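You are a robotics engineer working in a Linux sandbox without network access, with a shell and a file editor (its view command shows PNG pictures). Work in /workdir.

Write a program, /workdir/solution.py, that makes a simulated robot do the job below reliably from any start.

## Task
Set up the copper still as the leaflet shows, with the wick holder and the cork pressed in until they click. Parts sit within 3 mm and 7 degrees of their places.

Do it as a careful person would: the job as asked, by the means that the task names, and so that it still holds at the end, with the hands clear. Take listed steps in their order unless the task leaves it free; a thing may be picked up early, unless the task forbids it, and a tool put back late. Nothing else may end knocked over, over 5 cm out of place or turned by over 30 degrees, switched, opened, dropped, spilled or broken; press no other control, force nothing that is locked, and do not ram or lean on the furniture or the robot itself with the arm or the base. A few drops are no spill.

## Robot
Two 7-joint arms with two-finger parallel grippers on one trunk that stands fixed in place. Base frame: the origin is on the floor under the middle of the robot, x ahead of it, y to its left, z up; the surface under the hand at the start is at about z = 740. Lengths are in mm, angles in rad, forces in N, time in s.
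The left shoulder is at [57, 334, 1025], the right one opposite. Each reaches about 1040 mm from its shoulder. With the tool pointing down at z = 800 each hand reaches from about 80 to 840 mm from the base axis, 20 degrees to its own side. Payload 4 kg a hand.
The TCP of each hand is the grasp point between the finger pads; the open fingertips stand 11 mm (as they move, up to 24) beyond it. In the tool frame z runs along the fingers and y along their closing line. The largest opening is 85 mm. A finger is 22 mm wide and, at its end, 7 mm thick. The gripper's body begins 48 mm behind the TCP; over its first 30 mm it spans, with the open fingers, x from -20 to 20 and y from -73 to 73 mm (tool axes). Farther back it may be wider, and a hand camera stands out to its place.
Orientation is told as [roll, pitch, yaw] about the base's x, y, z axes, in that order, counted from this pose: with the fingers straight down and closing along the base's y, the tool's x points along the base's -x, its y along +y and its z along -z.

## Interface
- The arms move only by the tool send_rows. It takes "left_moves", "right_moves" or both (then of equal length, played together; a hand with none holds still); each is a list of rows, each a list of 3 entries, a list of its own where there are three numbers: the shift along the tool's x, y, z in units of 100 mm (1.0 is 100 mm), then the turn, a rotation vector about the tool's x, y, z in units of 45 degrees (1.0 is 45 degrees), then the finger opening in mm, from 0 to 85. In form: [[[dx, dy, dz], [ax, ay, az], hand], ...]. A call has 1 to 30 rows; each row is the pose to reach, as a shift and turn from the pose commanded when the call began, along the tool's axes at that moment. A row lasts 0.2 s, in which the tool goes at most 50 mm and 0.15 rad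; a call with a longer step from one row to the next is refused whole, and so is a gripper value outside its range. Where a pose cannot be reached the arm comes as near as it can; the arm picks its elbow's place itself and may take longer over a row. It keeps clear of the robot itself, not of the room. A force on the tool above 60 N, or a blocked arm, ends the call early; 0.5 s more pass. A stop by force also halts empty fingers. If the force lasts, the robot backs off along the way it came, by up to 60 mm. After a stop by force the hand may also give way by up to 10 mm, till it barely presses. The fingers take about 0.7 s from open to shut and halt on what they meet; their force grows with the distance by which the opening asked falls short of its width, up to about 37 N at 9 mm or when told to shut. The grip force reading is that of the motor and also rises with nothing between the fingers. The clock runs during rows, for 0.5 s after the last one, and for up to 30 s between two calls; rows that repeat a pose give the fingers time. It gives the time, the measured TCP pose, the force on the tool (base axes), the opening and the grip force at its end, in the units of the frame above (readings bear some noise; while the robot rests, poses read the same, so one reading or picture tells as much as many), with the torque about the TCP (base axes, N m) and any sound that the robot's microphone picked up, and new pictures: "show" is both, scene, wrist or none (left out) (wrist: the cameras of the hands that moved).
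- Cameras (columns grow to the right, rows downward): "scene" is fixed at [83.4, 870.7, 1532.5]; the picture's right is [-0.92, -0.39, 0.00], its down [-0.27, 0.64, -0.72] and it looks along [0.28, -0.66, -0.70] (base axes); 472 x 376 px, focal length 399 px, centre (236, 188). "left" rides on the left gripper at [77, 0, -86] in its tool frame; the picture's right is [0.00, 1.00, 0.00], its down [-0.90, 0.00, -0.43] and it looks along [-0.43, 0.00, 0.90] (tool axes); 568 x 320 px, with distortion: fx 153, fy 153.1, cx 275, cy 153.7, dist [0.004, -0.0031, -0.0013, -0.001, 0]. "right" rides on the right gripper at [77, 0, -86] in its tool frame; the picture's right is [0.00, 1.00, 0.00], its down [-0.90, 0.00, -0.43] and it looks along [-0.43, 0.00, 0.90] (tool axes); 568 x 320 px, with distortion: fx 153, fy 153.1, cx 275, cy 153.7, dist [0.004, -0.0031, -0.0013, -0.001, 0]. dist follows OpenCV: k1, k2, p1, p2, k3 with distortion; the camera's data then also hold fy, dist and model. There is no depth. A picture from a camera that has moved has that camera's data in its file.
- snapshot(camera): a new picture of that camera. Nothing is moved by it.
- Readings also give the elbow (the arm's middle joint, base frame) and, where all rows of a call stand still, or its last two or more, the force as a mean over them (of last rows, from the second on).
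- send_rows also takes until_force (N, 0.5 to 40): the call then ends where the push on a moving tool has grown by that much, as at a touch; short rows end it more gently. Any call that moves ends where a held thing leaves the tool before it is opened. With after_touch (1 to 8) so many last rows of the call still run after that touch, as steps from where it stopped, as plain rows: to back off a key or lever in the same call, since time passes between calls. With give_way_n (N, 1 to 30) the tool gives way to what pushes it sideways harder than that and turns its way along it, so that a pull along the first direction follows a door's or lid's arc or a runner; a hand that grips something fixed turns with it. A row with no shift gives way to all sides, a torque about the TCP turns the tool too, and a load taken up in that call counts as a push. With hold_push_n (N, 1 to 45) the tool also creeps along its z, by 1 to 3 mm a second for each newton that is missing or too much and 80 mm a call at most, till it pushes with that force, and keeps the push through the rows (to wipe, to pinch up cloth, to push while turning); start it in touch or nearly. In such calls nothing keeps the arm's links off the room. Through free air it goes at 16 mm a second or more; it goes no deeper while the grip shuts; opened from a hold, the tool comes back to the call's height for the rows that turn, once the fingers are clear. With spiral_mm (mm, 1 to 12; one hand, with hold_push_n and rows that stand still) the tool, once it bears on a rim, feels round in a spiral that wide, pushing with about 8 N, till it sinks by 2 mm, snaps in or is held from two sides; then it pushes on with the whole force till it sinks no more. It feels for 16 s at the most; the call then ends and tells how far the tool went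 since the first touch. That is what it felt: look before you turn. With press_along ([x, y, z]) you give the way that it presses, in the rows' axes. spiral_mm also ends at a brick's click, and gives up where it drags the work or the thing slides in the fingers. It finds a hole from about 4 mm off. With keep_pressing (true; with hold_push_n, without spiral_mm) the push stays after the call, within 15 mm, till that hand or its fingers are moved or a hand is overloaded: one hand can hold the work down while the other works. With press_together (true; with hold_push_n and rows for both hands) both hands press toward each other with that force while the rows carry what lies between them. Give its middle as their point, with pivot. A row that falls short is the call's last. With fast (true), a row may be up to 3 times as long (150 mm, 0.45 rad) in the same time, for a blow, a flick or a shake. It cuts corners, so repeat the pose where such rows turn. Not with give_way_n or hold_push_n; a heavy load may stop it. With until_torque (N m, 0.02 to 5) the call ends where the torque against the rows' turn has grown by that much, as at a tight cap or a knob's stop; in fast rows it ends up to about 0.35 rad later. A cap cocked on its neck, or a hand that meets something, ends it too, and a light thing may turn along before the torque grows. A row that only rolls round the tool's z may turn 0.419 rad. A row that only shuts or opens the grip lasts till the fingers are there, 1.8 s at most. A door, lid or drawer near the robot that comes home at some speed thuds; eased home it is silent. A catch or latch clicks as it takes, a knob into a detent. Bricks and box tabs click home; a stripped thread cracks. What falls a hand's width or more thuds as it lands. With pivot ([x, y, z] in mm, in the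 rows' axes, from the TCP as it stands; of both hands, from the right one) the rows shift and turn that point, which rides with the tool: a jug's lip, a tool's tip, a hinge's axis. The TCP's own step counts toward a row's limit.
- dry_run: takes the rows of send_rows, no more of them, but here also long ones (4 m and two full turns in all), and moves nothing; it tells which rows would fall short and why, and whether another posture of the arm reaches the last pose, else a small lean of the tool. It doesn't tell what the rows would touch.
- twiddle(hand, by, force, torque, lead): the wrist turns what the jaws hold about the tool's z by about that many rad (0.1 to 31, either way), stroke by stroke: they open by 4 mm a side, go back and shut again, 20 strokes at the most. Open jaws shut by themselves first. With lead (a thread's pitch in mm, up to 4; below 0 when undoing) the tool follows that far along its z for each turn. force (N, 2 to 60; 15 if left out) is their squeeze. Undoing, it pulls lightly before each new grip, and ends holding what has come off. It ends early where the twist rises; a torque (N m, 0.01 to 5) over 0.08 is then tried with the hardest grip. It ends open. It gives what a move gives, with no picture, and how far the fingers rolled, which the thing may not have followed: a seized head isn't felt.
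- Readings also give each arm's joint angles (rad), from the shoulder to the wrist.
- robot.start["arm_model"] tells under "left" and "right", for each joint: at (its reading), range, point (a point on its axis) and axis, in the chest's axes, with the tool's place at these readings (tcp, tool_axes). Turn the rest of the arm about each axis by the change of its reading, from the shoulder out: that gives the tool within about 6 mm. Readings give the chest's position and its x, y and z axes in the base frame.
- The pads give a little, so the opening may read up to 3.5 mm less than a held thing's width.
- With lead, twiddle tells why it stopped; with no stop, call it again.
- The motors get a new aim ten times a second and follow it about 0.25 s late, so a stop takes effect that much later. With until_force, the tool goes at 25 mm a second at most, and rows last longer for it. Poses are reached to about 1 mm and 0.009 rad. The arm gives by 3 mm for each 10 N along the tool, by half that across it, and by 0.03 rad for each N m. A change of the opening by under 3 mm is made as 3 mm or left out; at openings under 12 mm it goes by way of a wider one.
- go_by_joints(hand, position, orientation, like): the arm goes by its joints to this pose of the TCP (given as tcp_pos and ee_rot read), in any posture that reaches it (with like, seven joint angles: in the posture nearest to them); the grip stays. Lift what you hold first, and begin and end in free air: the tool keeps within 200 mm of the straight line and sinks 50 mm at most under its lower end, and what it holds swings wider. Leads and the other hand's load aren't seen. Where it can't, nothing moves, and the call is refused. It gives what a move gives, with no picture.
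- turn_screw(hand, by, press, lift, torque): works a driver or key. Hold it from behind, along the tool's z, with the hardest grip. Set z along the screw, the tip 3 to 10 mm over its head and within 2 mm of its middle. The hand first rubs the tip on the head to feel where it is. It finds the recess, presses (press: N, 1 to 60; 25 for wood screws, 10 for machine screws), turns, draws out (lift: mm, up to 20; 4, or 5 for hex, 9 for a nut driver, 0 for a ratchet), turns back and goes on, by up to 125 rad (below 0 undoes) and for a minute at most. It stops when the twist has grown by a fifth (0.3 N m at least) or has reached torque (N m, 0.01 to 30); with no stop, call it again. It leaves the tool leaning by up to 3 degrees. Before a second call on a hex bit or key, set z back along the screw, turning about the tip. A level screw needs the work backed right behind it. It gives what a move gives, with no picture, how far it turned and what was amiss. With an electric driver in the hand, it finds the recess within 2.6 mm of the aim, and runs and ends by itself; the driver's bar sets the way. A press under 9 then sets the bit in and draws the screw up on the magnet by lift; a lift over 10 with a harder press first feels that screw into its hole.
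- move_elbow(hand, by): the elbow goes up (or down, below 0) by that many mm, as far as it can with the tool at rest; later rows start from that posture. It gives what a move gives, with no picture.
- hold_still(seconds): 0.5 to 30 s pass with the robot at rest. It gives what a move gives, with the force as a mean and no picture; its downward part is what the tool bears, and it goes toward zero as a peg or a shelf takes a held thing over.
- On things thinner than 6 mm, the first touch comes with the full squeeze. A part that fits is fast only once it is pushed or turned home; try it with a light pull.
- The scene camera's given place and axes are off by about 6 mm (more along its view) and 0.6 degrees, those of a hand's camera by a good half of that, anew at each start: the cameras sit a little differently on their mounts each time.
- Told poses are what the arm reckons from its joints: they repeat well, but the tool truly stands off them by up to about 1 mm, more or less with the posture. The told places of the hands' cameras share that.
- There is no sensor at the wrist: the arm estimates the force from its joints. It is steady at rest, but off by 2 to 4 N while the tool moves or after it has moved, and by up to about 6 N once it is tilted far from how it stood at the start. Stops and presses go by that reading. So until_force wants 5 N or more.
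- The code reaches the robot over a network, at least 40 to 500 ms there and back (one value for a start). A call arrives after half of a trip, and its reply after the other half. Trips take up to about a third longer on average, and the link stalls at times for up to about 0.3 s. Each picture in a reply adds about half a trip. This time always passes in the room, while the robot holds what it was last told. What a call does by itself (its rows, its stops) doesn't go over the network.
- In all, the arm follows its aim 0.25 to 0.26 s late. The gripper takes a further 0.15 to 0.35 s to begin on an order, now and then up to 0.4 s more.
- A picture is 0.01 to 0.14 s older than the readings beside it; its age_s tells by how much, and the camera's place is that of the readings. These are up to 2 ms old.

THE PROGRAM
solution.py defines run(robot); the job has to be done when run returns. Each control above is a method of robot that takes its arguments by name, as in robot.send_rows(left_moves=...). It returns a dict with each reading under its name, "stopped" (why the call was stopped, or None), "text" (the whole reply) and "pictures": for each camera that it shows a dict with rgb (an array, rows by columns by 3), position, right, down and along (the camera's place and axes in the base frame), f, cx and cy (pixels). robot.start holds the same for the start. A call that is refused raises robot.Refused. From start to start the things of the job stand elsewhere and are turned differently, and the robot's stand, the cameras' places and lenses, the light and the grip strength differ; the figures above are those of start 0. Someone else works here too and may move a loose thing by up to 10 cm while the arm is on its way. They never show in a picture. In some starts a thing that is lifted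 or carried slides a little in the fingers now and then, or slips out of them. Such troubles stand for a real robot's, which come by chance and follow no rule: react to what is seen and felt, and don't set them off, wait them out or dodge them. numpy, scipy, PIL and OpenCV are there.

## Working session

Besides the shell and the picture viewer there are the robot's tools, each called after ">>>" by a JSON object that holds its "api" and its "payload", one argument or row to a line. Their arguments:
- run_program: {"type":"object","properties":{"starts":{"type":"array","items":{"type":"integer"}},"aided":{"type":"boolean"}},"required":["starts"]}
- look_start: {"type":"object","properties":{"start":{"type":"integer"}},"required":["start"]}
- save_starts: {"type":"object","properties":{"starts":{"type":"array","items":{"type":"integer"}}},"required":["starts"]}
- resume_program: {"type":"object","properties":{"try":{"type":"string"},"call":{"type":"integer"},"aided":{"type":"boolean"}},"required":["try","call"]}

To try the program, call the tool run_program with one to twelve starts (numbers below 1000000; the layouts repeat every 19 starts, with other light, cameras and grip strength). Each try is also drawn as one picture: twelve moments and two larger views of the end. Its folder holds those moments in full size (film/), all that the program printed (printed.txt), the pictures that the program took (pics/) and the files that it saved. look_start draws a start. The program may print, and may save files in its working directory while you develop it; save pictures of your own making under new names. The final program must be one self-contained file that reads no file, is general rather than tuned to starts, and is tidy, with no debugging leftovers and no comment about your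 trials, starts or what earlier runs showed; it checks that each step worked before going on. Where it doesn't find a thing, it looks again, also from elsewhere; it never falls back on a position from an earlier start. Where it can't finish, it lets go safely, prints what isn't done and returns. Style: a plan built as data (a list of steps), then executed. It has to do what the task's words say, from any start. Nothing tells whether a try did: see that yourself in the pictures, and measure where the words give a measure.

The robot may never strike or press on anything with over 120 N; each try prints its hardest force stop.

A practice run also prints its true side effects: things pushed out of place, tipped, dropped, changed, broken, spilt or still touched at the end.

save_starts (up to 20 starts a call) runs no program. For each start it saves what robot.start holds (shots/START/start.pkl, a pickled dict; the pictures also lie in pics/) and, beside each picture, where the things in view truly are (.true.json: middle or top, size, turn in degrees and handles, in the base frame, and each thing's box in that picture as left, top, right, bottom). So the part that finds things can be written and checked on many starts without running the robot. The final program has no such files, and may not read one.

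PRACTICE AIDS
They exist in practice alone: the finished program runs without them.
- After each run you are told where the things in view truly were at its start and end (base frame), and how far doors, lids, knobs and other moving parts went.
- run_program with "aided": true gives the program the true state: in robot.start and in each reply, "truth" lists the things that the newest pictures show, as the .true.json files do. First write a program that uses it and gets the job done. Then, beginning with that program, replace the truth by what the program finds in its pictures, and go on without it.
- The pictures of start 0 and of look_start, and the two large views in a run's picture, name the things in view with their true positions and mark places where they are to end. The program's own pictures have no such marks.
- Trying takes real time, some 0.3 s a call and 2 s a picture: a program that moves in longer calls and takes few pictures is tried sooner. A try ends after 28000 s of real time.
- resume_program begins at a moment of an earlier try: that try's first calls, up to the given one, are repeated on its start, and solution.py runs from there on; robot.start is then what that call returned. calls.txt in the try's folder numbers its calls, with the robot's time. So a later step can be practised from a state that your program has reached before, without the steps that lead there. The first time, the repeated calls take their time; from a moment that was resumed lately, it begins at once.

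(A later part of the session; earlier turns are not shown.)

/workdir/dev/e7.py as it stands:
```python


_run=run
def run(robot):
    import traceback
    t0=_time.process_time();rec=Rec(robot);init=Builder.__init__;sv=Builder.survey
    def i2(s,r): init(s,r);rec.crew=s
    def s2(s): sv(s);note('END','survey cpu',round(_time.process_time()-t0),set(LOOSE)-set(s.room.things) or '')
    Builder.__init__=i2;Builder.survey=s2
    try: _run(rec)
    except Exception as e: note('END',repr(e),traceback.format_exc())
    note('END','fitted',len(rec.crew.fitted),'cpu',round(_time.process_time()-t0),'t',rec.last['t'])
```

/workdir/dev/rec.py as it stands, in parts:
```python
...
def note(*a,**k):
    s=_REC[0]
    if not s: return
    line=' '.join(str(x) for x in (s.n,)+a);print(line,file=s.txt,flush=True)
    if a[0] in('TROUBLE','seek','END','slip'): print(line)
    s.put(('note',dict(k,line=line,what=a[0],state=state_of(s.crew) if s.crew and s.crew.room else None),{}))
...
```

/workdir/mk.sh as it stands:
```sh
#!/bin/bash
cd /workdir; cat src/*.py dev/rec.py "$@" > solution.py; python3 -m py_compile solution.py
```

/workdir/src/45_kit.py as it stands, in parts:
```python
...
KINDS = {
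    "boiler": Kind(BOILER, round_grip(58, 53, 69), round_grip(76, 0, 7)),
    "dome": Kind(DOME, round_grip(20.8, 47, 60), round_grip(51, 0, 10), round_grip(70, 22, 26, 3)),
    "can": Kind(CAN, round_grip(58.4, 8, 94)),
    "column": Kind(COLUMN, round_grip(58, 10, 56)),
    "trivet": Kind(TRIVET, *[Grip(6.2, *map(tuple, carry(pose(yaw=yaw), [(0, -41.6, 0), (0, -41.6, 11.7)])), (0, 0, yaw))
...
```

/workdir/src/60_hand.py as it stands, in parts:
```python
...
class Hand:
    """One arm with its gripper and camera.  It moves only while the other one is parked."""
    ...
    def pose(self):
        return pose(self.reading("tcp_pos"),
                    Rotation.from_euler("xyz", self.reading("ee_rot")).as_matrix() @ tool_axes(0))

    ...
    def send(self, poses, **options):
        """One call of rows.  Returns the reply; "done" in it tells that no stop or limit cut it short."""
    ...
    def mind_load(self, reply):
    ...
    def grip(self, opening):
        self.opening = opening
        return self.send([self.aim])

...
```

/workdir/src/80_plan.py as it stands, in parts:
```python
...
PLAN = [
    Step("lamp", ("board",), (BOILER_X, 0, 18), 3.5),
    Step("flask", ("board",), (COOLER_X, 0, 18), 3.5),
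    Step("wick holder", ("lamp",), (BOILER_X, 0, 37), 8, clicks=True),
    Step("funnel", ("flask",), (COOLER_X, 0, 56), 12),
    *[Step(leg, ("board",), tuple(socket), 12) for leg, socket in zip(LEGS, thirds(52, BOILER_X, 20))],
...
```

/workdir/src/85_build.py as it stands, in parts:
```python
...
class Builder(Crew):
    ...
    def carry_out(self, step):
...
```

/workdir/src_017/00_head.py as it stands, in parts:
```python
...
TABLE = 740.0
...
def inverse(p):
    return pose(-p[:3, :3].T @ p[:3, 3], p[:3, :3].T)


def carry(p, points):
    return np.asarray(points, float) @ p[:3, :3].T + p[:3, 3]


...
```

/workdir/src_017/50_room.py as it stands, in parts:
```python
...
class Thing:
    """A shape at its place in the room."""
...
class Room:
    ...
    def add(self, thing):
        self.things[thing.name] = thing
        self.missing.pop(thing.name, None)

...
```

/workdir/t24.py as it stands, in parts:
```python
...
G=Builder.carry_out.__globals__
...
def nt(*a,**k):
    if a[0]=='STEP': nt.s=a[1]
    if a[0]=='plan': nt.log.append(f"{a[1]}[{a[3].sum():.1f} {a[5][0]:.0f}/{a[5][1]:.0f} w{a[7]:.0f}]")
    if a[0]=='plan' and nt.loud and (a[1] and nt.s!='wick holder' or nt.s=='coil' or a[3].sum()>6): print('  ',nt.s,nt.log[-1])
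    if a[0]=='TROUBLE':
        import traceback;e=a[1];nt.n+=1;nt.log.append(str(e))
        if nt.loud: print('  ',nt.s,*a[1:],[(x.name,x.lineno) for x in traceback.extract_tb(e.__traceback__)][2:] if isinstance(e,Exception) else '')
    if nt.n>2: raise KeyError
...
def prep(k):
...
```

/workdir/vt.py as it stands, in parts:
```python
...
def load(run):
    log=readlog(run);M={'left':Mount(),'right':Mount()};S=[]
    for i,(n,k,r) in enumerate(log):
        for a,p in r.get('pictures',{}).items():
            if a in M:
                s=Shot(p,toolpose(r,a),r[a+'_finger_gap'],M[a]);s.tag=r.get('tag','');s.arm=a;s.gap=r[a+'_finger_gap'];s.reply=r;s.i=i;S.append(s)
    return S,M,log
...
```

```bash
cd /workdir && cp dev/e7.py dev/e10.py && cat >> dev/e10.py <<'EOF'


_DROPS={300:'lamp,first leg,boiler,basket,pipe',301:'flask,tripod,can,dome,cork',302:'funnel,trivet,column,pipe,thermometer',303:'wick holder,boiler,coil,lid,cork',
304:'lamp,can,sieve,basket,pipe',305:'flask,third leg,tripod,dome,thermometer',306:'funnel,boiler,coil,column,pipe',307:'trivet,can,lid,pipe,cork'}.get(_K,'').split(',')
_send=Hand.send
def _send2(h,poses,**o):
    if h.load and h.load.name in _DROPS and not o and h.opening==0:
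        if getattr(h,'fuse',None) is None: h.fuse=int(_rng.integers(2,18))
        B=h.room.things['board'].pose
        near=[i for i,p in enumerate(poses) if (np.abs(carry(inverse(B),carry(p@h.hold,h.load.shape.middle))[:2])<(160,95)).all()]
        k=min(h.fuse,max(near[0]-2,0) if near and h.fuse>=0 and poses[0][2,3]-h.aim[2,3]<5 else 99)
        if len(poses)>k:
            h.fuse=None;_DROPS.remove(h.load.name)
            if k: _send(h,poses[:k])
            thing,h.load=h.load,None
            h.opening=min(85,h.gap+12);_send(h,poses[k:k+1]);note('TROUBLE','injected drop',thing.name,'from',round(carry(h.pose@h.hold,thing.shape.points)[:,2].min()-TABLE))
            h.send([h.aim]*3);h.grip(0);h.load=thing;h.mind_load({'stopped':'left the tool'})
        h.fuse-=len(poses)
    return _send(h,poses,**o)
Hand.send=_send2
EOF
./mk.sh dev/e10.py && export OMP_NUM_THREADS=1 && cat > t79.py <<'EOF'
# injected drop on the fake robot
from t24 import *
import re
src=open('dev/e10.py').read();G['_K']=300;G['_rng']=np.random.default_rng(0)
exec(src[src.index('_DROPS='):],G)
f,c=prep(0)
def seek():
    for n in list(c.room.missing): c.room.add(Thing(n,KINDS[n].shape,c.haunts[n][0]))
    c.room.floor=TABLE+15;nt.n=0
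c.seek=seek
for st in PLAN[:6]: c.carry_out(st)
print('ok')
EOF
python3 t79.py
```

```text
   lamp injected drop lamp from 90 
   lamp the lamp slipped out of the fingers [('insert', 257), ('bring_over', 195), ('travel', 359), ('follow', 267), ('_send2', 15), ('mind_load', 256)]
   first leg injected drop first leg from 56 
   first leg the first leg slipped out of the fingers [('insert', 257), ('bring_over', 195), ('travel', 359), ('follow', 267), ('_send2', 15), ('mind_load', 256)]
ok
```

>>> {"api": "run_program", "payload": {
  "starts": [300,301,302,303,304,305,306,307],
  "aided": true
}}

```text
start 300: the program ran to its end; ended at 2830 s after 1264 calls; force stops 0; side effects: none; picture: runs/018_start300/film.png
truly, at the start (base frame, mm): still board middle [596.0, -43.0, 756.0], turned -84.0 degrees; spirit lamp middle [375.0, 139.0, 753.0], turned -167.0 degrees; iron leg middle [441.0, 173.0, 786.0], turned -90.0 degrees; iron leg middle [441.0, 126.0, 786.0], turned -90.0 degrees; iron leg middle [441.0, 79.0, 786.0], turned -90.0 degrees; trivet ring middle [700.0, 361.0, 746.0], turned -90.0 degrees; copper boiler middle [602.0, 200.0, 774.0], turned 104.0 degrees; sieve plate middle [440.0, 452.0, 748.0], turned -111.0 degrees; copper column middle [551.0, 327.0, 768.0], turned -20.0 degrees; lavender basket middle [445.0, 274.0, 763.0], turned 43.0 degrees; onion dome middle [742.0, -49.0, 770.0], turned 18.0 degrees; blue flask middle [755.0, -203.0, 765.0], turned 61.0 degrees; small funnel middle [377.0, 49.0, 756.0], turned -60.0 degrees; cooler tripod middle [577.0, -248.0, 786.0], turned 150.0 degrees; cooler can middle [447.0, -221.0, 787.0], turned 75.0 degrees; cooling coil middle [762.0, -563.0, 760.0], turned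 127.0 degrees
truly, at the end (base frame, mm): still board middle [596.0, -43.0, 756.0], turned -84.0 degrees; iron leg middle [559.0, 62.0, 792.0], turned -100.0 degrees; trivet ring middle [598.0, 20.0, 818.0], turned -85.0 degrees; swan neck pipe middle [399.0, -520.0, 747.0], turned -4.0 degrees; thermometer middle [478.0, 36.0, 755.0], turned -89.0 degrees; bored cork middle [370.0, 228.0, 750.0], turned -9.0 degrees
76 END survey cpu 47 
92 TROUBLE injected drop lamp from 38
94 TROUBLE the lamp slipped out of the fingers
105 seek lamp 0.64 [409.2 210.5 756.6] 134.0
299 TROUBLE injected drop first leg from 91
301 TROUBLE the first leg slipped out of the fingers
312 seek first leg 0.31 [645.8  18.5 789.7] 0.0
652 TROUBLE injected drop basket from 20
654 TROUBLE the basket slipped out of the fingers
663 seek basket 0.75 [445.2 273.9 763.0] 0.0
732 TROUBLE injected drop pipe from 236
734 TROUBLE the pipe slipped out of the fingers
742 seek pipe 0.5 [ 679.3 -220.9  750.1] 90.0
768 slip 0.08 [ 1.0 -8.9 -0.3] 0.0
793 TROUBLE the fingers did not get the pipe
802 seek pipe 0.52 [ 486.6 -375.8  750.1] 90.0
825 TROUBLE the fingers did not get the pipe
834 seek pipe 0.51 [ 489.6 -376.2  750.1] 90.0
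859 TROUBLE the fingers did not get the pipe
868 seek pipe 0.52 [ 487.0 -374.9  750.1] 90.0
891 TROUBLE the fingers did not get the pipe
901 seek pipe 0.52 [ 488.1 -374.8  750.1] 90.0
924 slip 0.09 [ 0.0 -8.0  0.2] 0.0
951 TROUBLE the fingers did not get the pipe
960 seek pipe 0.5 [ 404.8 -336.5  750.1] 90.0
1024 TROUBLE the pipe is not where it seemed to be
1033 seek pipe 0.46 [ 400.9 -520.3  750.1] 90.0
1082 seek pipe 0.39 [ 401.3 -519.9  750.1] 90.0
1089 seek pipe 0.24 [ 397.9 -551.1  750.1] 90.0
1143 seek pipe 0.4 [ 400.7 -520.2  750.1] 90.0
1150 TROUBLE not found pipe
1193 seek pipe 0.43 [ 400.8 -520.0  750.1] 90.0
1243 seek pipe 0.39 [ 400.3 -518.4  750.1] 90.0
1251 seek pipe 0.25 [ 400.3 -551.2  750.1] 90.0
1261 TROUBLE not found pipe
Given up, as the pipe is not to be found. Not fitted: pipe, cork, thermometer
1264 END fitted 17 cpu 701 t 2830.3

start 301: the program ran to its end; ended at 1622 s after 911 calls; force stops 0; side effects: none; picture: runs/018_start301/film.png
truly, at the start (base frame, mm): still board middle [580.0, 88.0, 756.0], turned -92.0 degrees; spirit lamp middle [641.0, 312.0, 753.0], turned -20.0 degrees; iron leg middle [447.0, 160.0, 786.0], turned -87.0 degrees; iron leg middle [449.0, 113.0, 786.0], turned -87.0 degrees; iron leg middle [452.0, 66.0, 786.0], turned -87.0 degrees; trivet ring middle [757.0, 527.0, 746.0], turned -115.0 degrees; copper boiler middle [769.0, 292.0, 774.0], turned -97.0 degrees; sieve plate middle [524.0, 456.0, 748.0], turned -84.0 degrees; copper column middle [609.0, 424.0, 768.0], turned 37.0 degrees; lavender basket middle [761.0, 404.0, 763.0], turned -30.0 degrees; onion dome middle [431.0, 379.0, 770.0], turned 131.0 degrees; blue flask middle [596.0, -279.0, 765.0], turned 97.0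 degrees; small funnel middle [389.0, -216.0, 756.0], turned 142.0 degrees; cooler tripod middle [558.0, -165.0, 786.0], turned -173.0 degrees; cooler can middle [658.0, -412.0, 787.0], turned 142.0 degrees; cooling coil middle [741.0, -267.0, 761.0], turned -178.0 degrees
truly, at the end (base frame, mm): still board middle [580.0, 88.0, 756.0], turned -92.0 degrees; trivet ring middle [591.0, 149.0, 818.0], turned -93.0 degrees; copper boiler middle [583.0, 149.0, 850.0], turned -117.0 degrees; copper column middle [583.0, 149.0, 903.0], turned 7.0 degrees; onion dome middle [584.0, 149.0, 951.0], turned 103.0 degrees; blue flask middle [578.0, 16.0, 783.0], turned 113.0 degrees; cooler tripod middle [574.0, 9.0, 804.0], turned 148.0 degrees; cooler can middle [577.0, 15.0, 889.0], turned 93.0 degrees; cooling coil middle [577.0, 15.0, 895.0], turned -27.0 degrees; cooler lid middle [578.0, 15.0, 939.0], turned 177.0 degrees; swan neck pipe middle [581.0, 83.0, 978.0], turned -93.0 degrees; thermometer middle [584.0, 149.0, 1014.0], turned -125.0 degrees
77 END survey cpu 35 
117 TROUBLE injected drop flask from 121
119 TROUBLE the flask slipped out of the fingers
127 seek flask 0.73 [ 598.5 -276.1  765.0] 0.0
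347 TROUBLE injected drop tripod from 115
349 TROUBLE the tripod slipped out of the fingers
357 seek tripod 0.58 [556.6 -89.6 786.0] 0.0
427 TROUBLE injected drop can from 99
429 TROUBLE the can slipped out of the fingers
438 seek can 0.51 [ 594.2 -497.5  769.3] 90.0
569 slip 0.07 [-14.0   0.0  -0.1] 0.0
571 slip 1.12 [5.2 0.0 1.5] -33.0
571 TROUBLE the coil has swung in the fingers
572 TROUBLE put back swung
600 slip 0.51 [9.8 0.0 1.9] 0.0
700 TROUBLE injected drop dome from 128
702 TROUBLE the dome slipped out of the fingers
710 seek dome 0.71 [434.1 376.7 770.0] 0.0
781 TROUBLE injected drop cork from 162
783 TROUBLE the cork slipped out of the fingers
794 seek cork 0.62 [ 520.4 -109.3  749.4] 90.0
820 slip 0.45 [ -0.0  -0.0 -10.0] 0.0
841 slip 0.05 [-0.0  0.0 -7.0] 0.0
The still is set up.
911 END fitted 20 cpu 237 t 1622.0

start 302: the program ran to its end; ended at 1025 s after 512 calls; force stops 0; side effects: none; picture: runs/018_start302/film.png
truly, at the start (base frame, mm): still board middle [528.0, -35.0, 756.0], turned -91.0 degrees; spirit lamp middle [281.0, -113.0, 753.0], turned -161.0 degrees; iron leg middle [349.0, 111.0, 786.0], turned -90.0 degrees; iron leg middle [349.0, 64.0, 786.0], turned -90.0 degrees; iron leg middle [349.0, 17.0, 786.0], turned -90.0 degrees; trivet ring middle [655.0, 359.0, 746.0], turned 126.0 degrees; copper boiler middle [636.0, 197.0, 774.0], turned 60.0 degrees; sieve plate middle [488.0, 446.0, 748.0], turned -180.0 degrees; copper column middle [374.0, 420.0, 768.0], turned 177.0 degrees; lavender basket middle [320.0, 276.0, 763.0], turned 20.0 degrees; onion dome middle [445.0, 306.0, 770.0], turned -146.0 degrees; blue flask middle [296.0, -271.0, 765.0], turned -93.0 degrees; small funnel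 middle [636.0, -132.0, 756.0], turned 96.0 degrees; cooler tripod middle [468.0, -277.0, 786.0], turned 30.0 degrees; cooler can middle [328.0, -430.0, 787.0], turned -172.0 degrees; cooling coil middle [639.0, -279.0, 761.0], turned -10.0 degrees
truly, at the end (base frame, mm): still board middle [527.0, -35.0, 756.0], turned -91.0 degrees; spirit lamp middle [527.0, 27.0, 771.0], turned -132.0 degrees; iron leg middle [580.0, 27.0, 792.0], turned -121.0 degrees; iron leg middle [503.0, 73.0, 792.0], turned -119.0 degrees; iron leg middle [501.0, -17.0, 792.0], turned -82.0 degrees; trivet ring middle [563.0, 85.0, 764.0], turned 147.0 degrees; copper boiler middle [636.0, 197.0, 774.0], turned 60.0 degrees; sieve plate middle [488.0, 446.0, 748.0], turned -180.0 degrees; copper column middle [374.0, 420.0, 768.0], turned 177.0 degrees; lavender basket middle [320.0, 276.0, 763.0], turned 20.0 degrees; onion dome middle [445.0, 306.0, 770.0], turned -146.0 degrees; blue flask middle [526.0, -106.0, 783.0], turned -63.0 degrees; small funnel middle [527.0, -106.0, 812.0], turned 108.0 degrees; cooler tripod middle [468.0, -277.0, 786.0], turned 30.0 degrees; cooler can middle [328.0, -430.0, 787.0], turned -172.0 degrees; cooling coil middle [639.0, -279.0, 761.0], turned -10.0 degrees
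77 END survey cpu 39 
287 TROUBLE injected drop trivet from 108
289 TROUBLE the trivet slipped out of the fingers
297 seek trivet 0.33 [565.1  99.6 745.9] 0.0
345 seek trivet 0.3 [565.4  98.4 745.9] 0.0
396 seek trivet 0.3 [561.4 100.9 745.9] 0.0
406 TROUBLE not found trivet
499 seek trivet 0.25 [559.1 100.2 745.9] 0.0
509 TROUBLE not found trivet
Given up, as the trivet is not to be found. Not fitted: trivet, tripod, boiler, can, sieve, coil, column, lid, basket, dome, pipe, cork, thermometer
512 END fitted 7 cpu 128 t 1024.7

start 303: the program ran to its end; ended at 2217 s after 1055 calls; force stops 0; side effects: none; picture: runs/018_start303/film.png
truly, at the start (base frame, mm): still board middle [518.0, -51.0, 756.0], turned -95.0 degrees; spirit lamp middle [317.0, 225.0, 753.0], turned -99.0 degrees; iron leg middle [349.0, 111.0, 786.0], turned -90.0 degrees; iron leg middle [349.0, 64.0, 786.0], turned -90.0 degrees; iron leg middle [349.0, 17.0, 786.0], turned -90.0 degrees; trivet ring middle [527.0, 409.0, 746.0], turned 37.0 degrees; copper boiler middle [584.0, 188.0, 774.0], turned 141.0 degrees; sieve plate middle [317.0, 368.0, 748.0], turned -85.0 degrees; copper column middle [448.0, 278.0, 768.0], turned 128.0 degrees; lavender basket middle [361.0, 465.0, 763.0], turned 65.0 degrees; onion dome middle [440.0, 164.0, 770.0], turned -79.0 degrees; blue flask middle [346.0, -241.0, 765.0], turned 166.0 degrees; small funnel middle [396.0, -77.0, 756.0], turned 170.0 degrees; cooler tripod middle [347.0, -344.0, 786.0], turned 101.0 degrees; cooler can middle [346.0, -548.0, 787.0], turned 145.0 degrees; cooling coil middle [610.0, -527.0, 761.0], turned 65.0 degrees
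truly, at the end (base frame, mm): still board middle [518.0, -51.0, 756.0], turned -95.0 degrees; trivet ring middle [519.0, 18.0, 818.0], turned 25.0 degrees; onion dome middle [524.0, 11.0, 951.0], turned -89.0 degrees; blue flask middle [511.0, -123.0, 783.0], turned 176.0 degrees; cooler tripod middle [508.0, -129.0, 804.0], turned 145.0 degrees; cooler can middle [512.0, -124.0, 889.0], turned 86.0 degrees; cooling coil middle [513.0, -124.0, 895.0], turned 16.0 degrees; cooler lid middle [513.0, -124.0, 939.0], turned 105.0 degrees; swan neck pipe middle [518.0, -56.0, 978.0], turned -95.0 degrees; thermometer middle [523.0, 10.0, 1014.0], turned -167.0 degrees
82 END survey cpu 43 
154 TROUBLE injected drop wick holder from 60
156 TROUBLE the wick holder slipped out of the fingers
168 seek wick holder 0.65 [285.7 186.3 749.0] 90.0
281 TROUBLE the wick holder does not sit in its place
293 seek wick holder 0.64 [575.7 107.6 749.0] 90.0
548 TROUBLE injected drop boiler from 108
550 TROUBLE the boiler slipped out of the fingers
558 seek boiler 0.67 [577.4 231.2 774.5] 0.0
664 TROUBLE injected drop coil from 162
666 TROUBLE the coil slipped out of the fingers
675 seek coil 0.52 [ 510.1 -438.7  760.5] 90.0
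749 TROUBLE injected drop lid from 242
751 TROUBLE the lid slipped out of the fingers
759 seek lid 0.66 [ 391.9 -464.8  749.8] 180.0
786 slip 0.0 [-2.0  0.0  3.5] 0.0
921 TROUBLE injected drop cork from 256
923 TROUBLE the cork slipped out of the fingers
934 seek cork 0.58 [396.9 -35.9 749.4] 90.0
The still is set up.
1055 END fitted 20 cpu 341 t 2216.4

start 304: the program ran to its end; ended at 2246 s after 1057 calls; force stops 0; side effects: none; picture: runs/018_start304/film.png
truly, at the start (base frame, mm): still board middle [531.0, 117.0, 756.0], turned 97.0 degrees; spirit lamp middle [465.0, 602.0, 753.0], turned 108.0 degrees; iron leg middle [274.0, 251.0, 786.0], turned -90.0 degrees; iron leg middle [274.0, 204.0, 786.0], turned -90.0 degrees; iron leg middle [275.0, 157.0, 786.0], turned -90.0 degrees; trivet ring middle [605.0, 539.0, 746.0], turned -30.0 degrees; copper boiler middle [491.0, 336.0, 774.0], turned 95.0 degrees; sieve plate middle [300.0, 329.0, 748.0], turned 86.0 degrees; copper column middle [383.0, 351.0, 768.0], turned 27.0 degrees; lavender basket middle [434.0, 524.0, 763.0], turned 78.0 degrees; onion dome middle [296.0, 514.0, 770.0], turned -18.0 degrees; blue flask middle [217.0, 224.0, 765.0], turned -180.0 degrees; small funnel middle [389.0, -20.0, 756.0], turned 124.0 degrees; cooler tripod middle [440.0, -145.0, 786.0], turned -6.0 degrees; cooler can middle [479.0, -246.0, 787.0], turned -6.0 degrees; cooling coil middle [262.0, -265.0, 761.0], turned 99.0 degrees
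truly, at the end (base frame, mm): still board middle [531.0, 117.0, 756.0], turned 97.0 degrees; spirit lamp middle [540.0, 55.0, 771.0], turned -136.0 degrees; iron leg middle [487.0, 49.0, 792.0], turned -120.0 degrees; iron leg middle [570.0, 14.0, 792.0], turned -130.0 degrees; trivet ring middle [542.0, 63.0, 818.0], turned -22.0 degrees; copper boiler middle [540.0, 55.0, 850.0], turned 66.0 degrees; copper column middle [540.0, 55.0, 903.0], turned 7.0 degrees; lavender basket middle [540.0, 54.0, 916.0], turned -79.0 degrees; onion dome middle [540.0, 55.0, 951.0], turned -116.0 degrees; blue flask middle [522.0, 189.0, 783.0], turned 170.0 degrees; small funnel middle [523.0, 189.0, 812.0], turned 153.0 degrees; cooler tripod middle [525.0, 195.0, 804.0], turned -23.0 degrees; cooler can middle [522.0, 188.0, 889.0], turned -58.0 degrees; cooling coil middle [522.0, 189.0, 895.0], turned 93.0 degrees; cooler lid middle [522.0, 189.0, 939.0], turned -105.0 degrees; swan neck pipe middle [473.0, -178.0, 749.0], turned -39.0 degrees
79 END survey cpu 40 
93 TROUBLE injected drop lamp from 91
95 TROUBLE the lamp slipped out of the fingers
104 seek lamp 0.43 [534.2 279.7 762.0] 90.0
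262 TROUBLE the wick holder slipped out of the fingers
275 seek wick holder 0.75 [407.5 171.1 752.5] 0.0
290 TROUBLE the cork got out of place
301 seek cork 0.67 [365.6 164.2 749.4] 90.0
453 TROUBLE the trivet slipped out of the fingers
463 seek trivet 0.51 [596.7 510.4 745.9] 0.0
481 TROUBLE the trivet slipped out of the fingers
491 seek trivet 0.52 [595.7 508.9 745.9] 0.0
579 TROUBLE injected drop can from 179
581 TROUBLE the can slipped out of the fingers
592 seek can 0.59 [332.1 -57.3 769.3] 90.0
666 TROUBLE injected drop sieve from 171
668 TROUBLE the sieve slipped out of the fingers
679 seek sieve 0.78 [422.9 127.5 748.5] 0.0
702 slip 0.09 [ 0.0 -0.0 -6.0] 0.0
808 TROUBLE injected drop basket from 250
810 TROUBLE the basket slipped out of the fingers
819 seek basket 0.67 [433.8 515.6 763.0] 0.0
862 TROUBLE the dome slipped out of the fingers
872 seek dome 0.73 [295.6 512.5 770.0] 0.0
892 TROUBLE the dome slipped out of the fingers
903 seek dome 0.72 [295.8 512.0 770.0] 0.0
929 slip 0.11 [ -0.0   0.0 -10.0] 0.0
957 TROUBLE injected drop pipe from 303
959 TROUBLE the pipe slipped out of the fingers
967 seek pipe 0.53 [ 475.0 -178.9  750.1] 90.0
981 TROUBLE there is no way to take the pipe
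987 TROUBLE there is no way to take the pipe
996 TROUBLE there is no way to take the pipe
1002 TROUBLE there is no way to take the pipe
1011 TROUBLE there is no way to take the pipe
1017 TROUBLE there is no way to take the pipe
1023 TROUBLE there is no way to take the pipe
1030 TROUBLE there is no way to take the pipe
1039 TROUBLE there is no way to take the pipe
1045 TROUBLE there is no way to take the pipe
1054 TROUBLE there is no way to take the pipe
Given up, as there is no way to take the pipe. Not fitted: pipe, cork, thermometer
1057 END fitted 17 cpu 509 t 2246.1

start 305: the program ran to its end; ended at 727 s after 340 calls; force stops 0; side effects: cs flask is still touched; picture: runs/018_start305/film.png
truly, at the start (base frame, mm): still board middle [499.0, 20.0, 756.0], turned -90.0 degrees; spirit lamp middle [658.0, 111.0, 753.0], turned 66.0 degrees; iron leg middle [358.0, 154.0, 786.0], turned -90.0 degrees; iron leg middle [358.0, 107.0, 786.0], turned -90.0 degrees; iron leg middle [358.0, 60.0, 786.0], turned -90.0 degrees; trivet ring middle [493.0, 398.0, 746.0], turned 95.0 degrees; copper boiler middle [567.0, 227.0, 774.0], turned 93.0 degrees; sieve plate middle [481.0, 537.0, 748.0], turned 122.0 degrees; copper column middle [357.0, 504.0, 768.0], turned -104.0 degrees; lavender basket middle [319.0, 338.0, 763.0], turned -12.0 degrees; onion dome middle [355.0, 234.0, 770.0], turned -71.0 degrees; blue flask middle [267.0, -104.0, 765.0], turned -19.0 degrees; small funnel middle [369.0, -192.0, 756.0], turned 66.0 degrees; cooler tripod middle [509.0, -483.0, 786.0], turned 175.0 degrees; cooler can middle [796.0, -300.0, 787.0], turned -162.0 degrees; cooling coil middle [675.0, -11.0, 761.0], turned 146.0 degrees
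truly, at the end (base frame, mm): still board middle [499.0, 20.0, 756.0], turned -90.0 degrees; spirit lamp middle [500.0, 82.0, 771.0], turned 56.0 degrees; iron leg middle [359.0, 154.0, 786.0], turned -90.0 degrees; iron leg middle [358.0, 107.0, 786.0], turned -90.0 degrees; iron leg middle [358.0, 60.0, 786.0], turned -90.0 degrees; trivet ring middle [493.0, 398.0, 746.0], turned 95.0 degrees; copper boiler middle [567.0, 227.0, 774.0], turned 93.0 degrees; sieve plate middle [481.0, 537.0, 748.0], turned 122.0 degrees; copper column middle [357.0, 504.0, 768.0], turned -104.0 degrees; lavender basket middle [319.0, 338.0, 763.0], turned -12.0 degrees; onion dome middle [355.0, 234.0, 770.0], turned -71.0 degrees; blue flask middle [691.0, 497.0, 1436.0], turned -64.0 degrees; small funnel middle [369.0, -192.0, 756.0], turned 66.0 degrees; cooler tripod middle [509.0, -483.0, 786.0], turned 175.0 degrees; cooler can middle [796.0, -300.0, 787.0], turned -162.0 degrees; cooling coil middle [675.0, -11.0, 761.0], turned 146.0 degrees
77 END survey cpu 36 
114 TROUBLE injected drop flask from 52
116 TROUBLE the flask slipped out of the fingers
171 seek flask 0.29 [308.4 591.9 757.0] 90.0
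224 TROUBLE not found flask
270 seek flask 0.23 [680.5 171.4 765.0] 180.0
320 seek flask 0.24 [355.1 362.2 765.0] 180.0
330 seek flask 0.23 [324.8 154.9 765.0] 0.0
337 TROUBLE not found flask
Given up, as the flask is not to be found. Not fitted: flask, wick holder, funnel, first leg, second leg, third leg, trivet, tripod, boiler, can, sieve, coil, column, lid, basket, dome, pipe, cork, thermometer
340 END fitted 1 cpu 90 t 727.3

start 306: the program ran to its end; ended at 1064 s after 451 calls; force stops 0; side effects: none; picture: runs/018_start306/film.png
truly, at the start (base frame, mm): still board middle [533.0, 38.0, 756.0], turned -92.0 degrees; spirit lamp middle [345.0, 409.0, 753.0], turned -180.0 degrees; iron leg middle [370.0, 158.0, 786.0], turned -87.0 degrees; iron leg middle [372.0, 111.0, 786.0], turned -87.0 degrees; iron leg middle [375.0, 64.0, 786.0], turned -87.0 degrees; trivet ring middle [754.0, 404.0, 746.0], turned 161.0 degrees; copper boiler middle [638.0, 248.0, 774.0], turned -92.0 degrees; sieve plate middle [354.0, 253.0, 748.0], turned 168.0 degrees; copper column middle [601.0, 371.0, 768.0], turned -137.0 degrees; lavender basket middle [437.0, 480.0, 763.0], turned 98.0 degrees; onion dome middle [461.0, 276.0, 770.0], turned 5.0 degrees; blue flask middle [445.0, -173.0, 765.0], turned 87.0 degrees; small funnel middle [475.0, -456.0, 756.0], turned 4.0 degrees; cooler tripod middle [531.0, -185.0, 786.0], turned -56.0 degrees; cooler can middle [515.0, -343.0, 787.0], turned -52.0 degrees; cooling coil middle [541.0, -393.0, 760.0], turned -20.0 degrees
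truly, at the end (base frame, mm): still board middle [533.0, 38.0, 756.0], turned -92.0 degrees; spirit lamp middle [535.0, 100.0, 771.0], turned 132.0 degrees; iron leg middle [370.0, 158.0, 786.0], turned -87.0 degrees; iron leg middle [372.0, 111.0, 786.0], turned -87.0 degrees; iron leg middle [375.0, 64.0, 786.0], turned -87.0 degrees; trivet ring middle [754.0, 404.0, 746.0], turned 161.0 degrees; copper boiler middle [638.0, 248.0, 774.0], turned -92.0 degrees; sieve plate middle [354.0, 253.0, 748.0], turned 168.0 degrees; copper column middle [601.0, 371.0, 768.0], turned -137.0 degrees; lavender basket middle [437.0, 480.0, 763.0], turned 98.0 degrees; onion dome middle [461.0, 276.0, 770.0], turned 5.0 degrees; blue flask middle [531.0, -34.0, 783.0], turned 87.0 degrees; small funnel middle [533.0, -196.0, 756.0], turned -30.0 degrees; cooler tripod middle [531.0, -185.0, 786.0], turned -56.0 degrees; cooler can middle [515.0, -343.0, 787.0], turned -52.0 degrees; cooling coil middle [541.0, -393.0, 760.0], turned -20.0 degrees
77 END survey cpu 40 
233 TROUBLE injected drop funnel from 127
235 TROUBLE the funnel slipped out of the fingers
330 seek funnel 0.29 [ 302.6 -359.9  756.5] 0.0
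336 seek funnel 0.29 [ 297.1 -505.1  751.5] 62.0
346 seek funnel 0.22 [ 299.1 -478.5  751.5] 62.0
352 TROUBLE not found funnel
438 seek funnel 0.25 [ 298.9 -519.2  751.5] 62.0
448 TROUBLE not found funnel
Given up, as the funnel is not to be found. Not fitted: funnel, first leg, second leg, third leg, trivet, tripod, boiler, can, sieve, coil, column, lid, basket, dome, pipe, cork, thermometer
451 END fitted 3 cpu 132 t 1063.6

start 307: the program ran to its end; ended at 1002 s after 520 calls; force stops 0; side effects: none; picture: runs/018_start307/film.png
truly, at the start (base frame, mm): still board middle [544.0, 61.0, 756.0], turned -92.0 degrees; spirit lamp middle [337.0, 46.0, 753.0], turned -24.0 degrees; iron leg middle [399.0, 211.0, 786.0], turned -90.0 degrees; iron leg middle [399.0, 164.0, 786.0], turned -90.0 degrees; iron leg middle [399.0, 117.0, 786.0], turned -90.0 degrees; trivet ring middle [668.0, 514.0, 746.0], turned -89.0 degrees; copper boiler middle [534.0, 319.0, 774.0], turned -173.0 degrees; sieve plate middle [416.0, 516.0, 748.0], turned -47.0 degrees; copper column middle [521.0, 576.0, 768.0], turned -34.0 degrees; lavender basket middle [447.0, 433.0, 763.0], turned 73.0 degrees; onion dome middle [662.0, 259.0, 770.0], turned 81.0 degrees; blue flask middle [346.0, -88.0, 765.0], turned 176.0 degrees; small funnel middle [521.0, -295.0, 756.0], turned -177.0 degrees; cooler tripod middle [802.0, -252.0, 786.0], turned -82.0 degrees; cooler can middle [549.0, -222.0, 787.0], turned -173.0 degrees; cooling coil middle [612.0, -382.0, 761.0], turned 88.0 degrees
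truly, at the end (base frame, mm): still board middle [545.0, 61.0, 756.0], turned -92.0 degrees; spirit lamp middle [546.0, 123.0, 771.0], turned -34.0 degrees; iron leg middle [599.0, 121.0, 792.0], turned -40.0 degrees; iron leg middle [522.0, 169.0, 792.0], turned -98.0 degrees; iron leg middle [519.0, 79.0, 792.0], turned -100.0 degrees; trivet ring middle [548.0, 146.0, 772.0], turned -77.0 degrees; copper boiler middle [534.0, 319.0, 774.0], turned -173.0 degrees; sieve plate middle [416.0, 516.0, 748.0], turned -47.0 degrees; copper column middle [521.0, 576.0, 768.0], turned -34.0 degrees; lavender basket middle [447.0, 433.0, 763.0], turned 73.0 degrees; onion dome middle [662.0, 259.0, 770.0], turned 81.0 degrees; blue flask middle [542.0, -12.0, 783.0], turned 166.0 degrees; small funnel middle [541.0, -11.0, 812.0], turned -179.0 degrees; cooler tripod middle [802.0, -252.0, 786.0], turned -82.0 degrees; cooler can middle [549.0, -222.0, 787.0], turned -173.0 degrees; cooling coil middle [612.0, -382.0, 761.0], turned 88.0 degrees
77 END survey cpu 39 
333 TROUBLE injected drop trivet from 108
335 TROUBLE the trivet slipped out of the fingers
428 TROUBLE not found trivet
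515 TROUBLE not found trivet
Given up, as the trivet is not to be found. Not fitted: trivet, tripod, boiler, can, sieve, coil, column, lid, basket, dome, pipe, cork, thermometer
520 END fitted 7 cpu 119 t 1002.3
```

```bash
cd /workdir && rm -rf src_018 && cp -r src src_018 && awk '$1>=715 && $1<=1090' runs/018_start300/notes.txt | cut -c1-220 | grep -v "leaning"; cat nv.py
```

```text
716 sight board 0.75 [ 0.0  0.1 -0.6] -0.1
716 inspect 0.67 moved [-0.9 -0.1 -2.8] off [ 0.9  0.1 -2.8] tilt 0.8
716 STEP pipe
718 sight board 0.74 [ 0.2 -0.1  0.5] 0.1
718 sight dome 0.72 [-0.0  0.2  0.0] 0.0
718 parent dome [1.2 0.1]
720 sight board 0.8 [-0.3  0.2  0.5] -0.1
720 sight coil 0.6 [-1.3 -0.4  0.0] 0.0
720 parent coil [0.6 1.3]
724 sight pipe 0.5 [ 0.9 -0.1  0.0] 0.6
724 plan  right [0.9 0.1 0.1] tilts [14.0 14.0] w 10 25 25
726 hover 0.62 [0.1 0.1 0.0]
728 grip [-0.0 -0.3  0.3] [ 0.2 -0.4  0.4] gap 0.4 [1.5 2.0 0.9]
728 gripped
730 hold  gap 0.4
732 TROUBLE injected drop pipe from 236
734 TROUBLE the pipe slipped out of the fingers
742 seek pipe 0.5 [ 679.3 -220.9  750.1] 90.0
748 examine pipe 0.51 [ 678.6 -221.8  750.1] moved [-0.7 -0.9  0.0] tilt [90.0 90.0  0.0]
755 examine pipe 0.5 [ 678.8 -222.4  750.1] moved [ 0.2 -0.6  0.0] tilt [90.0 90.0  0.0]
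760 sight pipe 0.38 [1.2 1.2 0.0] 0.3
760 plan relay34 right [0.9 0.2 4.9] tilts [ 1.0 54.0] w 10 25 25
762 hover 0.32 [-1.7  1.1 -0.0]
764 grip [-0.3  0.0 -0.6] [-0.3  0.1 -0.4] gap 0.4 [ 0.5  1.4 -0.9]
764 gripped
766 hold  gap 0.4
768 slip 0.08 [ 1.0 -8.9 -0.3] 0.0
768 hold slid gap 0.4
770 hold  gap 0.4
770 aside 0.8
772 insert err [-0.2 -0.6] left -5.5 [ 1.3 -0.2 -3.4] [-21.0 -11.0  30.0] False
782 examine pipe 0.56 [ 493.2 -387.8  750.1] moved [  3.8   0.2 -16.2] tilt [34.0 90.0 56.0]
786 sight pipe 0.49 [ 1.1 -0.1  0.0] 0.0
786 plan relay34 right [1.2 1.6 2.1] tilts [18.0 37.0] w 10 25 25
788 hover 0.49 [ 0.1  0.2 -0.1]
790 grip [-0.1  0.5  0.3] [ 0.5  0.8 -1.5] gap -10.0 [-0.8  2.4  0.8]
793 TROUBLE the fingers did not get the pipe
802 seek pipe 0.52 [ 486.6 -375.8  750.1] 90.0
808 examine pipe 0.56 [ 487.9 -375.7  750.1] moved [1.4 0.1 0.0] tilt [90.0 90.0  0.0]
815 examine pipe 0.57 [ 488.2 -375.7  750.1] moved [ 0.3 -0.0  0.0] tilt [90.0 90.0  0.0]
819 sight pipe 0.48 [ 0.1 -0.3  0.0] -0.1
819 plan relay34 right [1.2 1.6 2.1] tilts [18.0 37.0] w 10 25 25
821 hover 0.5 [ 0.2  0.1 -0.0]
823 grip [0.1 0.6 0.1] [ 1.2  0.2 -3.8] gap -10.0 [0.4 2.0 7.8]
825 TROUBLE the fingers did not get the pipe
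834 seek pipe 0.51 [ 489.6 -376.2  750.1] 90.0
840 examine pipe 0.55 [ 488.1 -376.3  750.1] moved [-1.4 -0.1  0.0] tilt [90.0 90.0  0.0]
849 examine pipe 0.57 [ 488.0 -376.6  750.1] moved [-0.1 -0.3  0.0] tilt [90.0 90.0  0.0]
853 sight pipe 0.47 [-3.4 -0.6  0.0] 0.4
853 plan relay34 right [1.2 1.6 2.1] tilts [18.0 37.0] w 10 25 25
855 hover 0.43 [ 0.7  0.2 -0.1]
857 grip [-0.4  0.3 -0.1] [ 0.8 -0.2 -3.4] gap -10.0 [0.8 0.5 5.6]
859 TROUBLE the fingers did not get the pipe
868 seek pipe 0.52 [ 487.0 -374.9  750.1] 90.0
874 examine pipe 0.54 [ 487.0 -374.7  750.1] moved [0.0 0.2 0.0] tilt [90.0 90.0  0.0]
881 examine pipe 0.55 [ 486.9 -374.9  750.1] moved [-0.1 -0.1  0.0] tilt [90.0 90.0  0.0]
885 sight pipe 0.43 [-2.5 -1.0  0.0] 0.6
885 plan relay34 right [1.2 1.6 2.1] tilts [18.0 37.0] w 10 25 25
887 hover 0.45 [ 0.3  0.1 -0.0]
889 grip [-0.6  0.1  0.2] [ 0.4 -0.6 -3.8] gap -10.0 [0.3 0.0 5.4]
891 TROUBLE the fingers did not get the pipe
901 seek pipe 0.52 [ 488.1 -374.8  750.1] 90.0
907 examine pipe 0.53 [ 487.8 -374.9  750.1] moved [-0.3 -0.1  0.0] tilt [90.0 90.0  0.0]
914 examine pipe 0.56 [ 487.4 -375.1  750.1] moved [-0.4 -0.2  0.0] tilt [90.0 90.0  0.0]
918 sight pipe 0.45 [-0.7 -0.0  0.0] 0.3
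918 plan relay34 right [1.0 0.1 5.2] tilts [ 8.0 58.0] w 10 25 25
920 hover 0.4 [-1.5  0.3  0.2]
922 grip [-0.9  0.2  0.1] [ 0.3 -0.1 -0.2] gap 0.4 [ 1.2 -0.4  1.7]
922 gripped
924 slip 0.09 [ 0.0 -8.0  0.2] 0.0
924 hold slid gap 0.4
927 hold  gap 0.4
927 aside 1.0
929 insert err [-0.1 -0.4] left -4.8 [ 2.0  0.8 -2.8] [-12.0   0.0  29.0] False
941 examine pipe 0.42 [ 404.0 -335.3  750.1] moved [-10.3   2.7 -16.2] tilt [34.0 90.0 56.0]
945 sight pipe 0.53 [ 1.1 -0.4  0.0] 0.7
945 plan relay34 right [1.0 0.2 5.2] tilts [ 8.0 58.0] w 10 25 25
947 hover 0.49 [-1.1  0.5  0.2]
949 grip [-0.5  0.3 -0.2] [ 0.7  0.8 -4.4] gap -10.0 [ 0.8 -0.2  8.8]
951 TROUBLE the fingers did not get the pipe
960 seek pipe 0.5 [ 404.8 -336.5  750.1] 90.0
966 examine pipe 0.43 [ 403.7 -335.9  746.4] moved [-1.1  0.6 -3.7] tilt [90.0 95.0  5.0]
975 examine pipe 0.46 [ 404.6 -336.3  746.4] moved [ 0.9 -0.4  0.0] tilt [95.0 95.0  0.0]
979 sight pipe 0.49 [ 0.8 -0.3  0.0] -0.2
979 plan relay34 right [2.0 1.4 5.2] tilts [ 8.0 58.0] w 10 25 25
981 hover 0.44 [-0.6 -0.5  0.1]
983 grip [-0.4  0.3  0.1] [-0.4  0.5  0.1] gap 0.4 [-1.1  0.3 -0.3]
983 gripped
985 hold  gap 0.4
987 hold  gap 0.4
987 aside 0.3
989 insert err [ 0.2 -0.5] left -4.5 [-1.1 -1.4  2.3] [  7.0 -32.0  53.0] False
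1001 examine pipe 0.43 [ 404.5 -351.0  750.1] moved [ -9.8 -13.0 -16.2] tilt [34.0 90.0 56.0]
1005 sight pipe 0.49 [ 0.6 -0.2  0.0] 0.3
1005 plan relay34 right [1.1 1.2 5.3] tilts [22.0 61.0] w 10 25 25
1007 hover 0.43 [-0.9  0.3  0.4]
1009 grip [-0.2  0.1 -0.2] [-0.2  0.0 -0.1] gap 0.4 [0.7 1.3 0.3]
1009 gripped
1011 hold  gap 0.4
1013 hold  gap 0.4
1013 aside 0.9
1015 insert err [-0.5  0.0] left -4.0 [-0.6 -1.1 -0.2] [ 11.0 -25.0  45.0] False
1024 examine pipe 0.37 [ 399.4 -520.4  746.0] moved [-14.9  -7.4 -20.2] tilt [34.0 92.0 58.0]
1024 TROUBLE the pipe is not where it seemed to be
1033 seek pipe 0.46 [ 400.9 -520.3  750.1] 90.0
1040 examine pipe 0.4 [ 399.7 -520.0  750.1] moved [-1.2  0.4  0.0] tilt [90.0 90.0  1.0]
1082 seek pipe 0.39 [ 401.3 -519.9  750.1] 90.0
1089 examine pipe 0.41 [ 400.6 -519.8  750.1] moved [-0.7  0.1  0.0] tilt [90.0 90.0  0.0]
1089 seek pipe 0.24 [ 397.9 -551.1  750.1] 90.0
# python3 nv.py RUN regex [size] [from] [to] [raw]: sheet of the pictures that notes refer to
from vt import *
import re
def shape_of(n): return {'board':BOARD,'leaflet':LEAFLET,'leg rack':LEG_RACK,'pipe rack':PIPE_RACK}.get(n) or KINDS[n].shape
def notes(run):
    log=readlog(run);pics=[];out=[];n=0
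    for name,k,r in log:
        if name=='note':
            out.append((n,k,pics[-3:]))
        else:
            n+=name!='start'
            for a,p in r.get('pictures',{}).items():
                if a!='scene': pics.append((a,p,r))
    return out,log
def mkshot(x,k):
    a,p,r=x;s=Shot(p,toolpose(r,a),r[a+'_finger_gap'],Mount(k['state']['fix'][a]));s.arm=a;return s
if __name__=='__main__':
    ims=[];a=sys.argv;size=float(a[3]) if len(a)>3 else 0;lo,hi=(int(a[4]),int(a[5])) if len(a)>5 else (0,9999)
    for run in a[1].split(','):
      N,log=notes(run)
      for n,k,pics in N:
        if lo<=n<=hi and re.search(a[2],k['line']) and 'show' in k:
            for x in pics[-k.get('shots',1):]:
                s=mkshot(x,k);items=[(shape_of(m),p) for m,p in k['show']];sh,p=items[0]
                sz=size or np.clip(3.2*sh.reach*153/np.linalg.norm(s.eye-carry(p,sh.middle)),50,330)
                im=overlay(s,[] if len(a)>6 else items,carry(p,sh.middle),sz,300)
                cv2.putText(im,run[-2:]+' '+k['line'][:26],(2,12),0,.45,(255,255,255));ims.append(im)
    print(len(ims));sheet(ims[:24],min(6,len(ims)))
```

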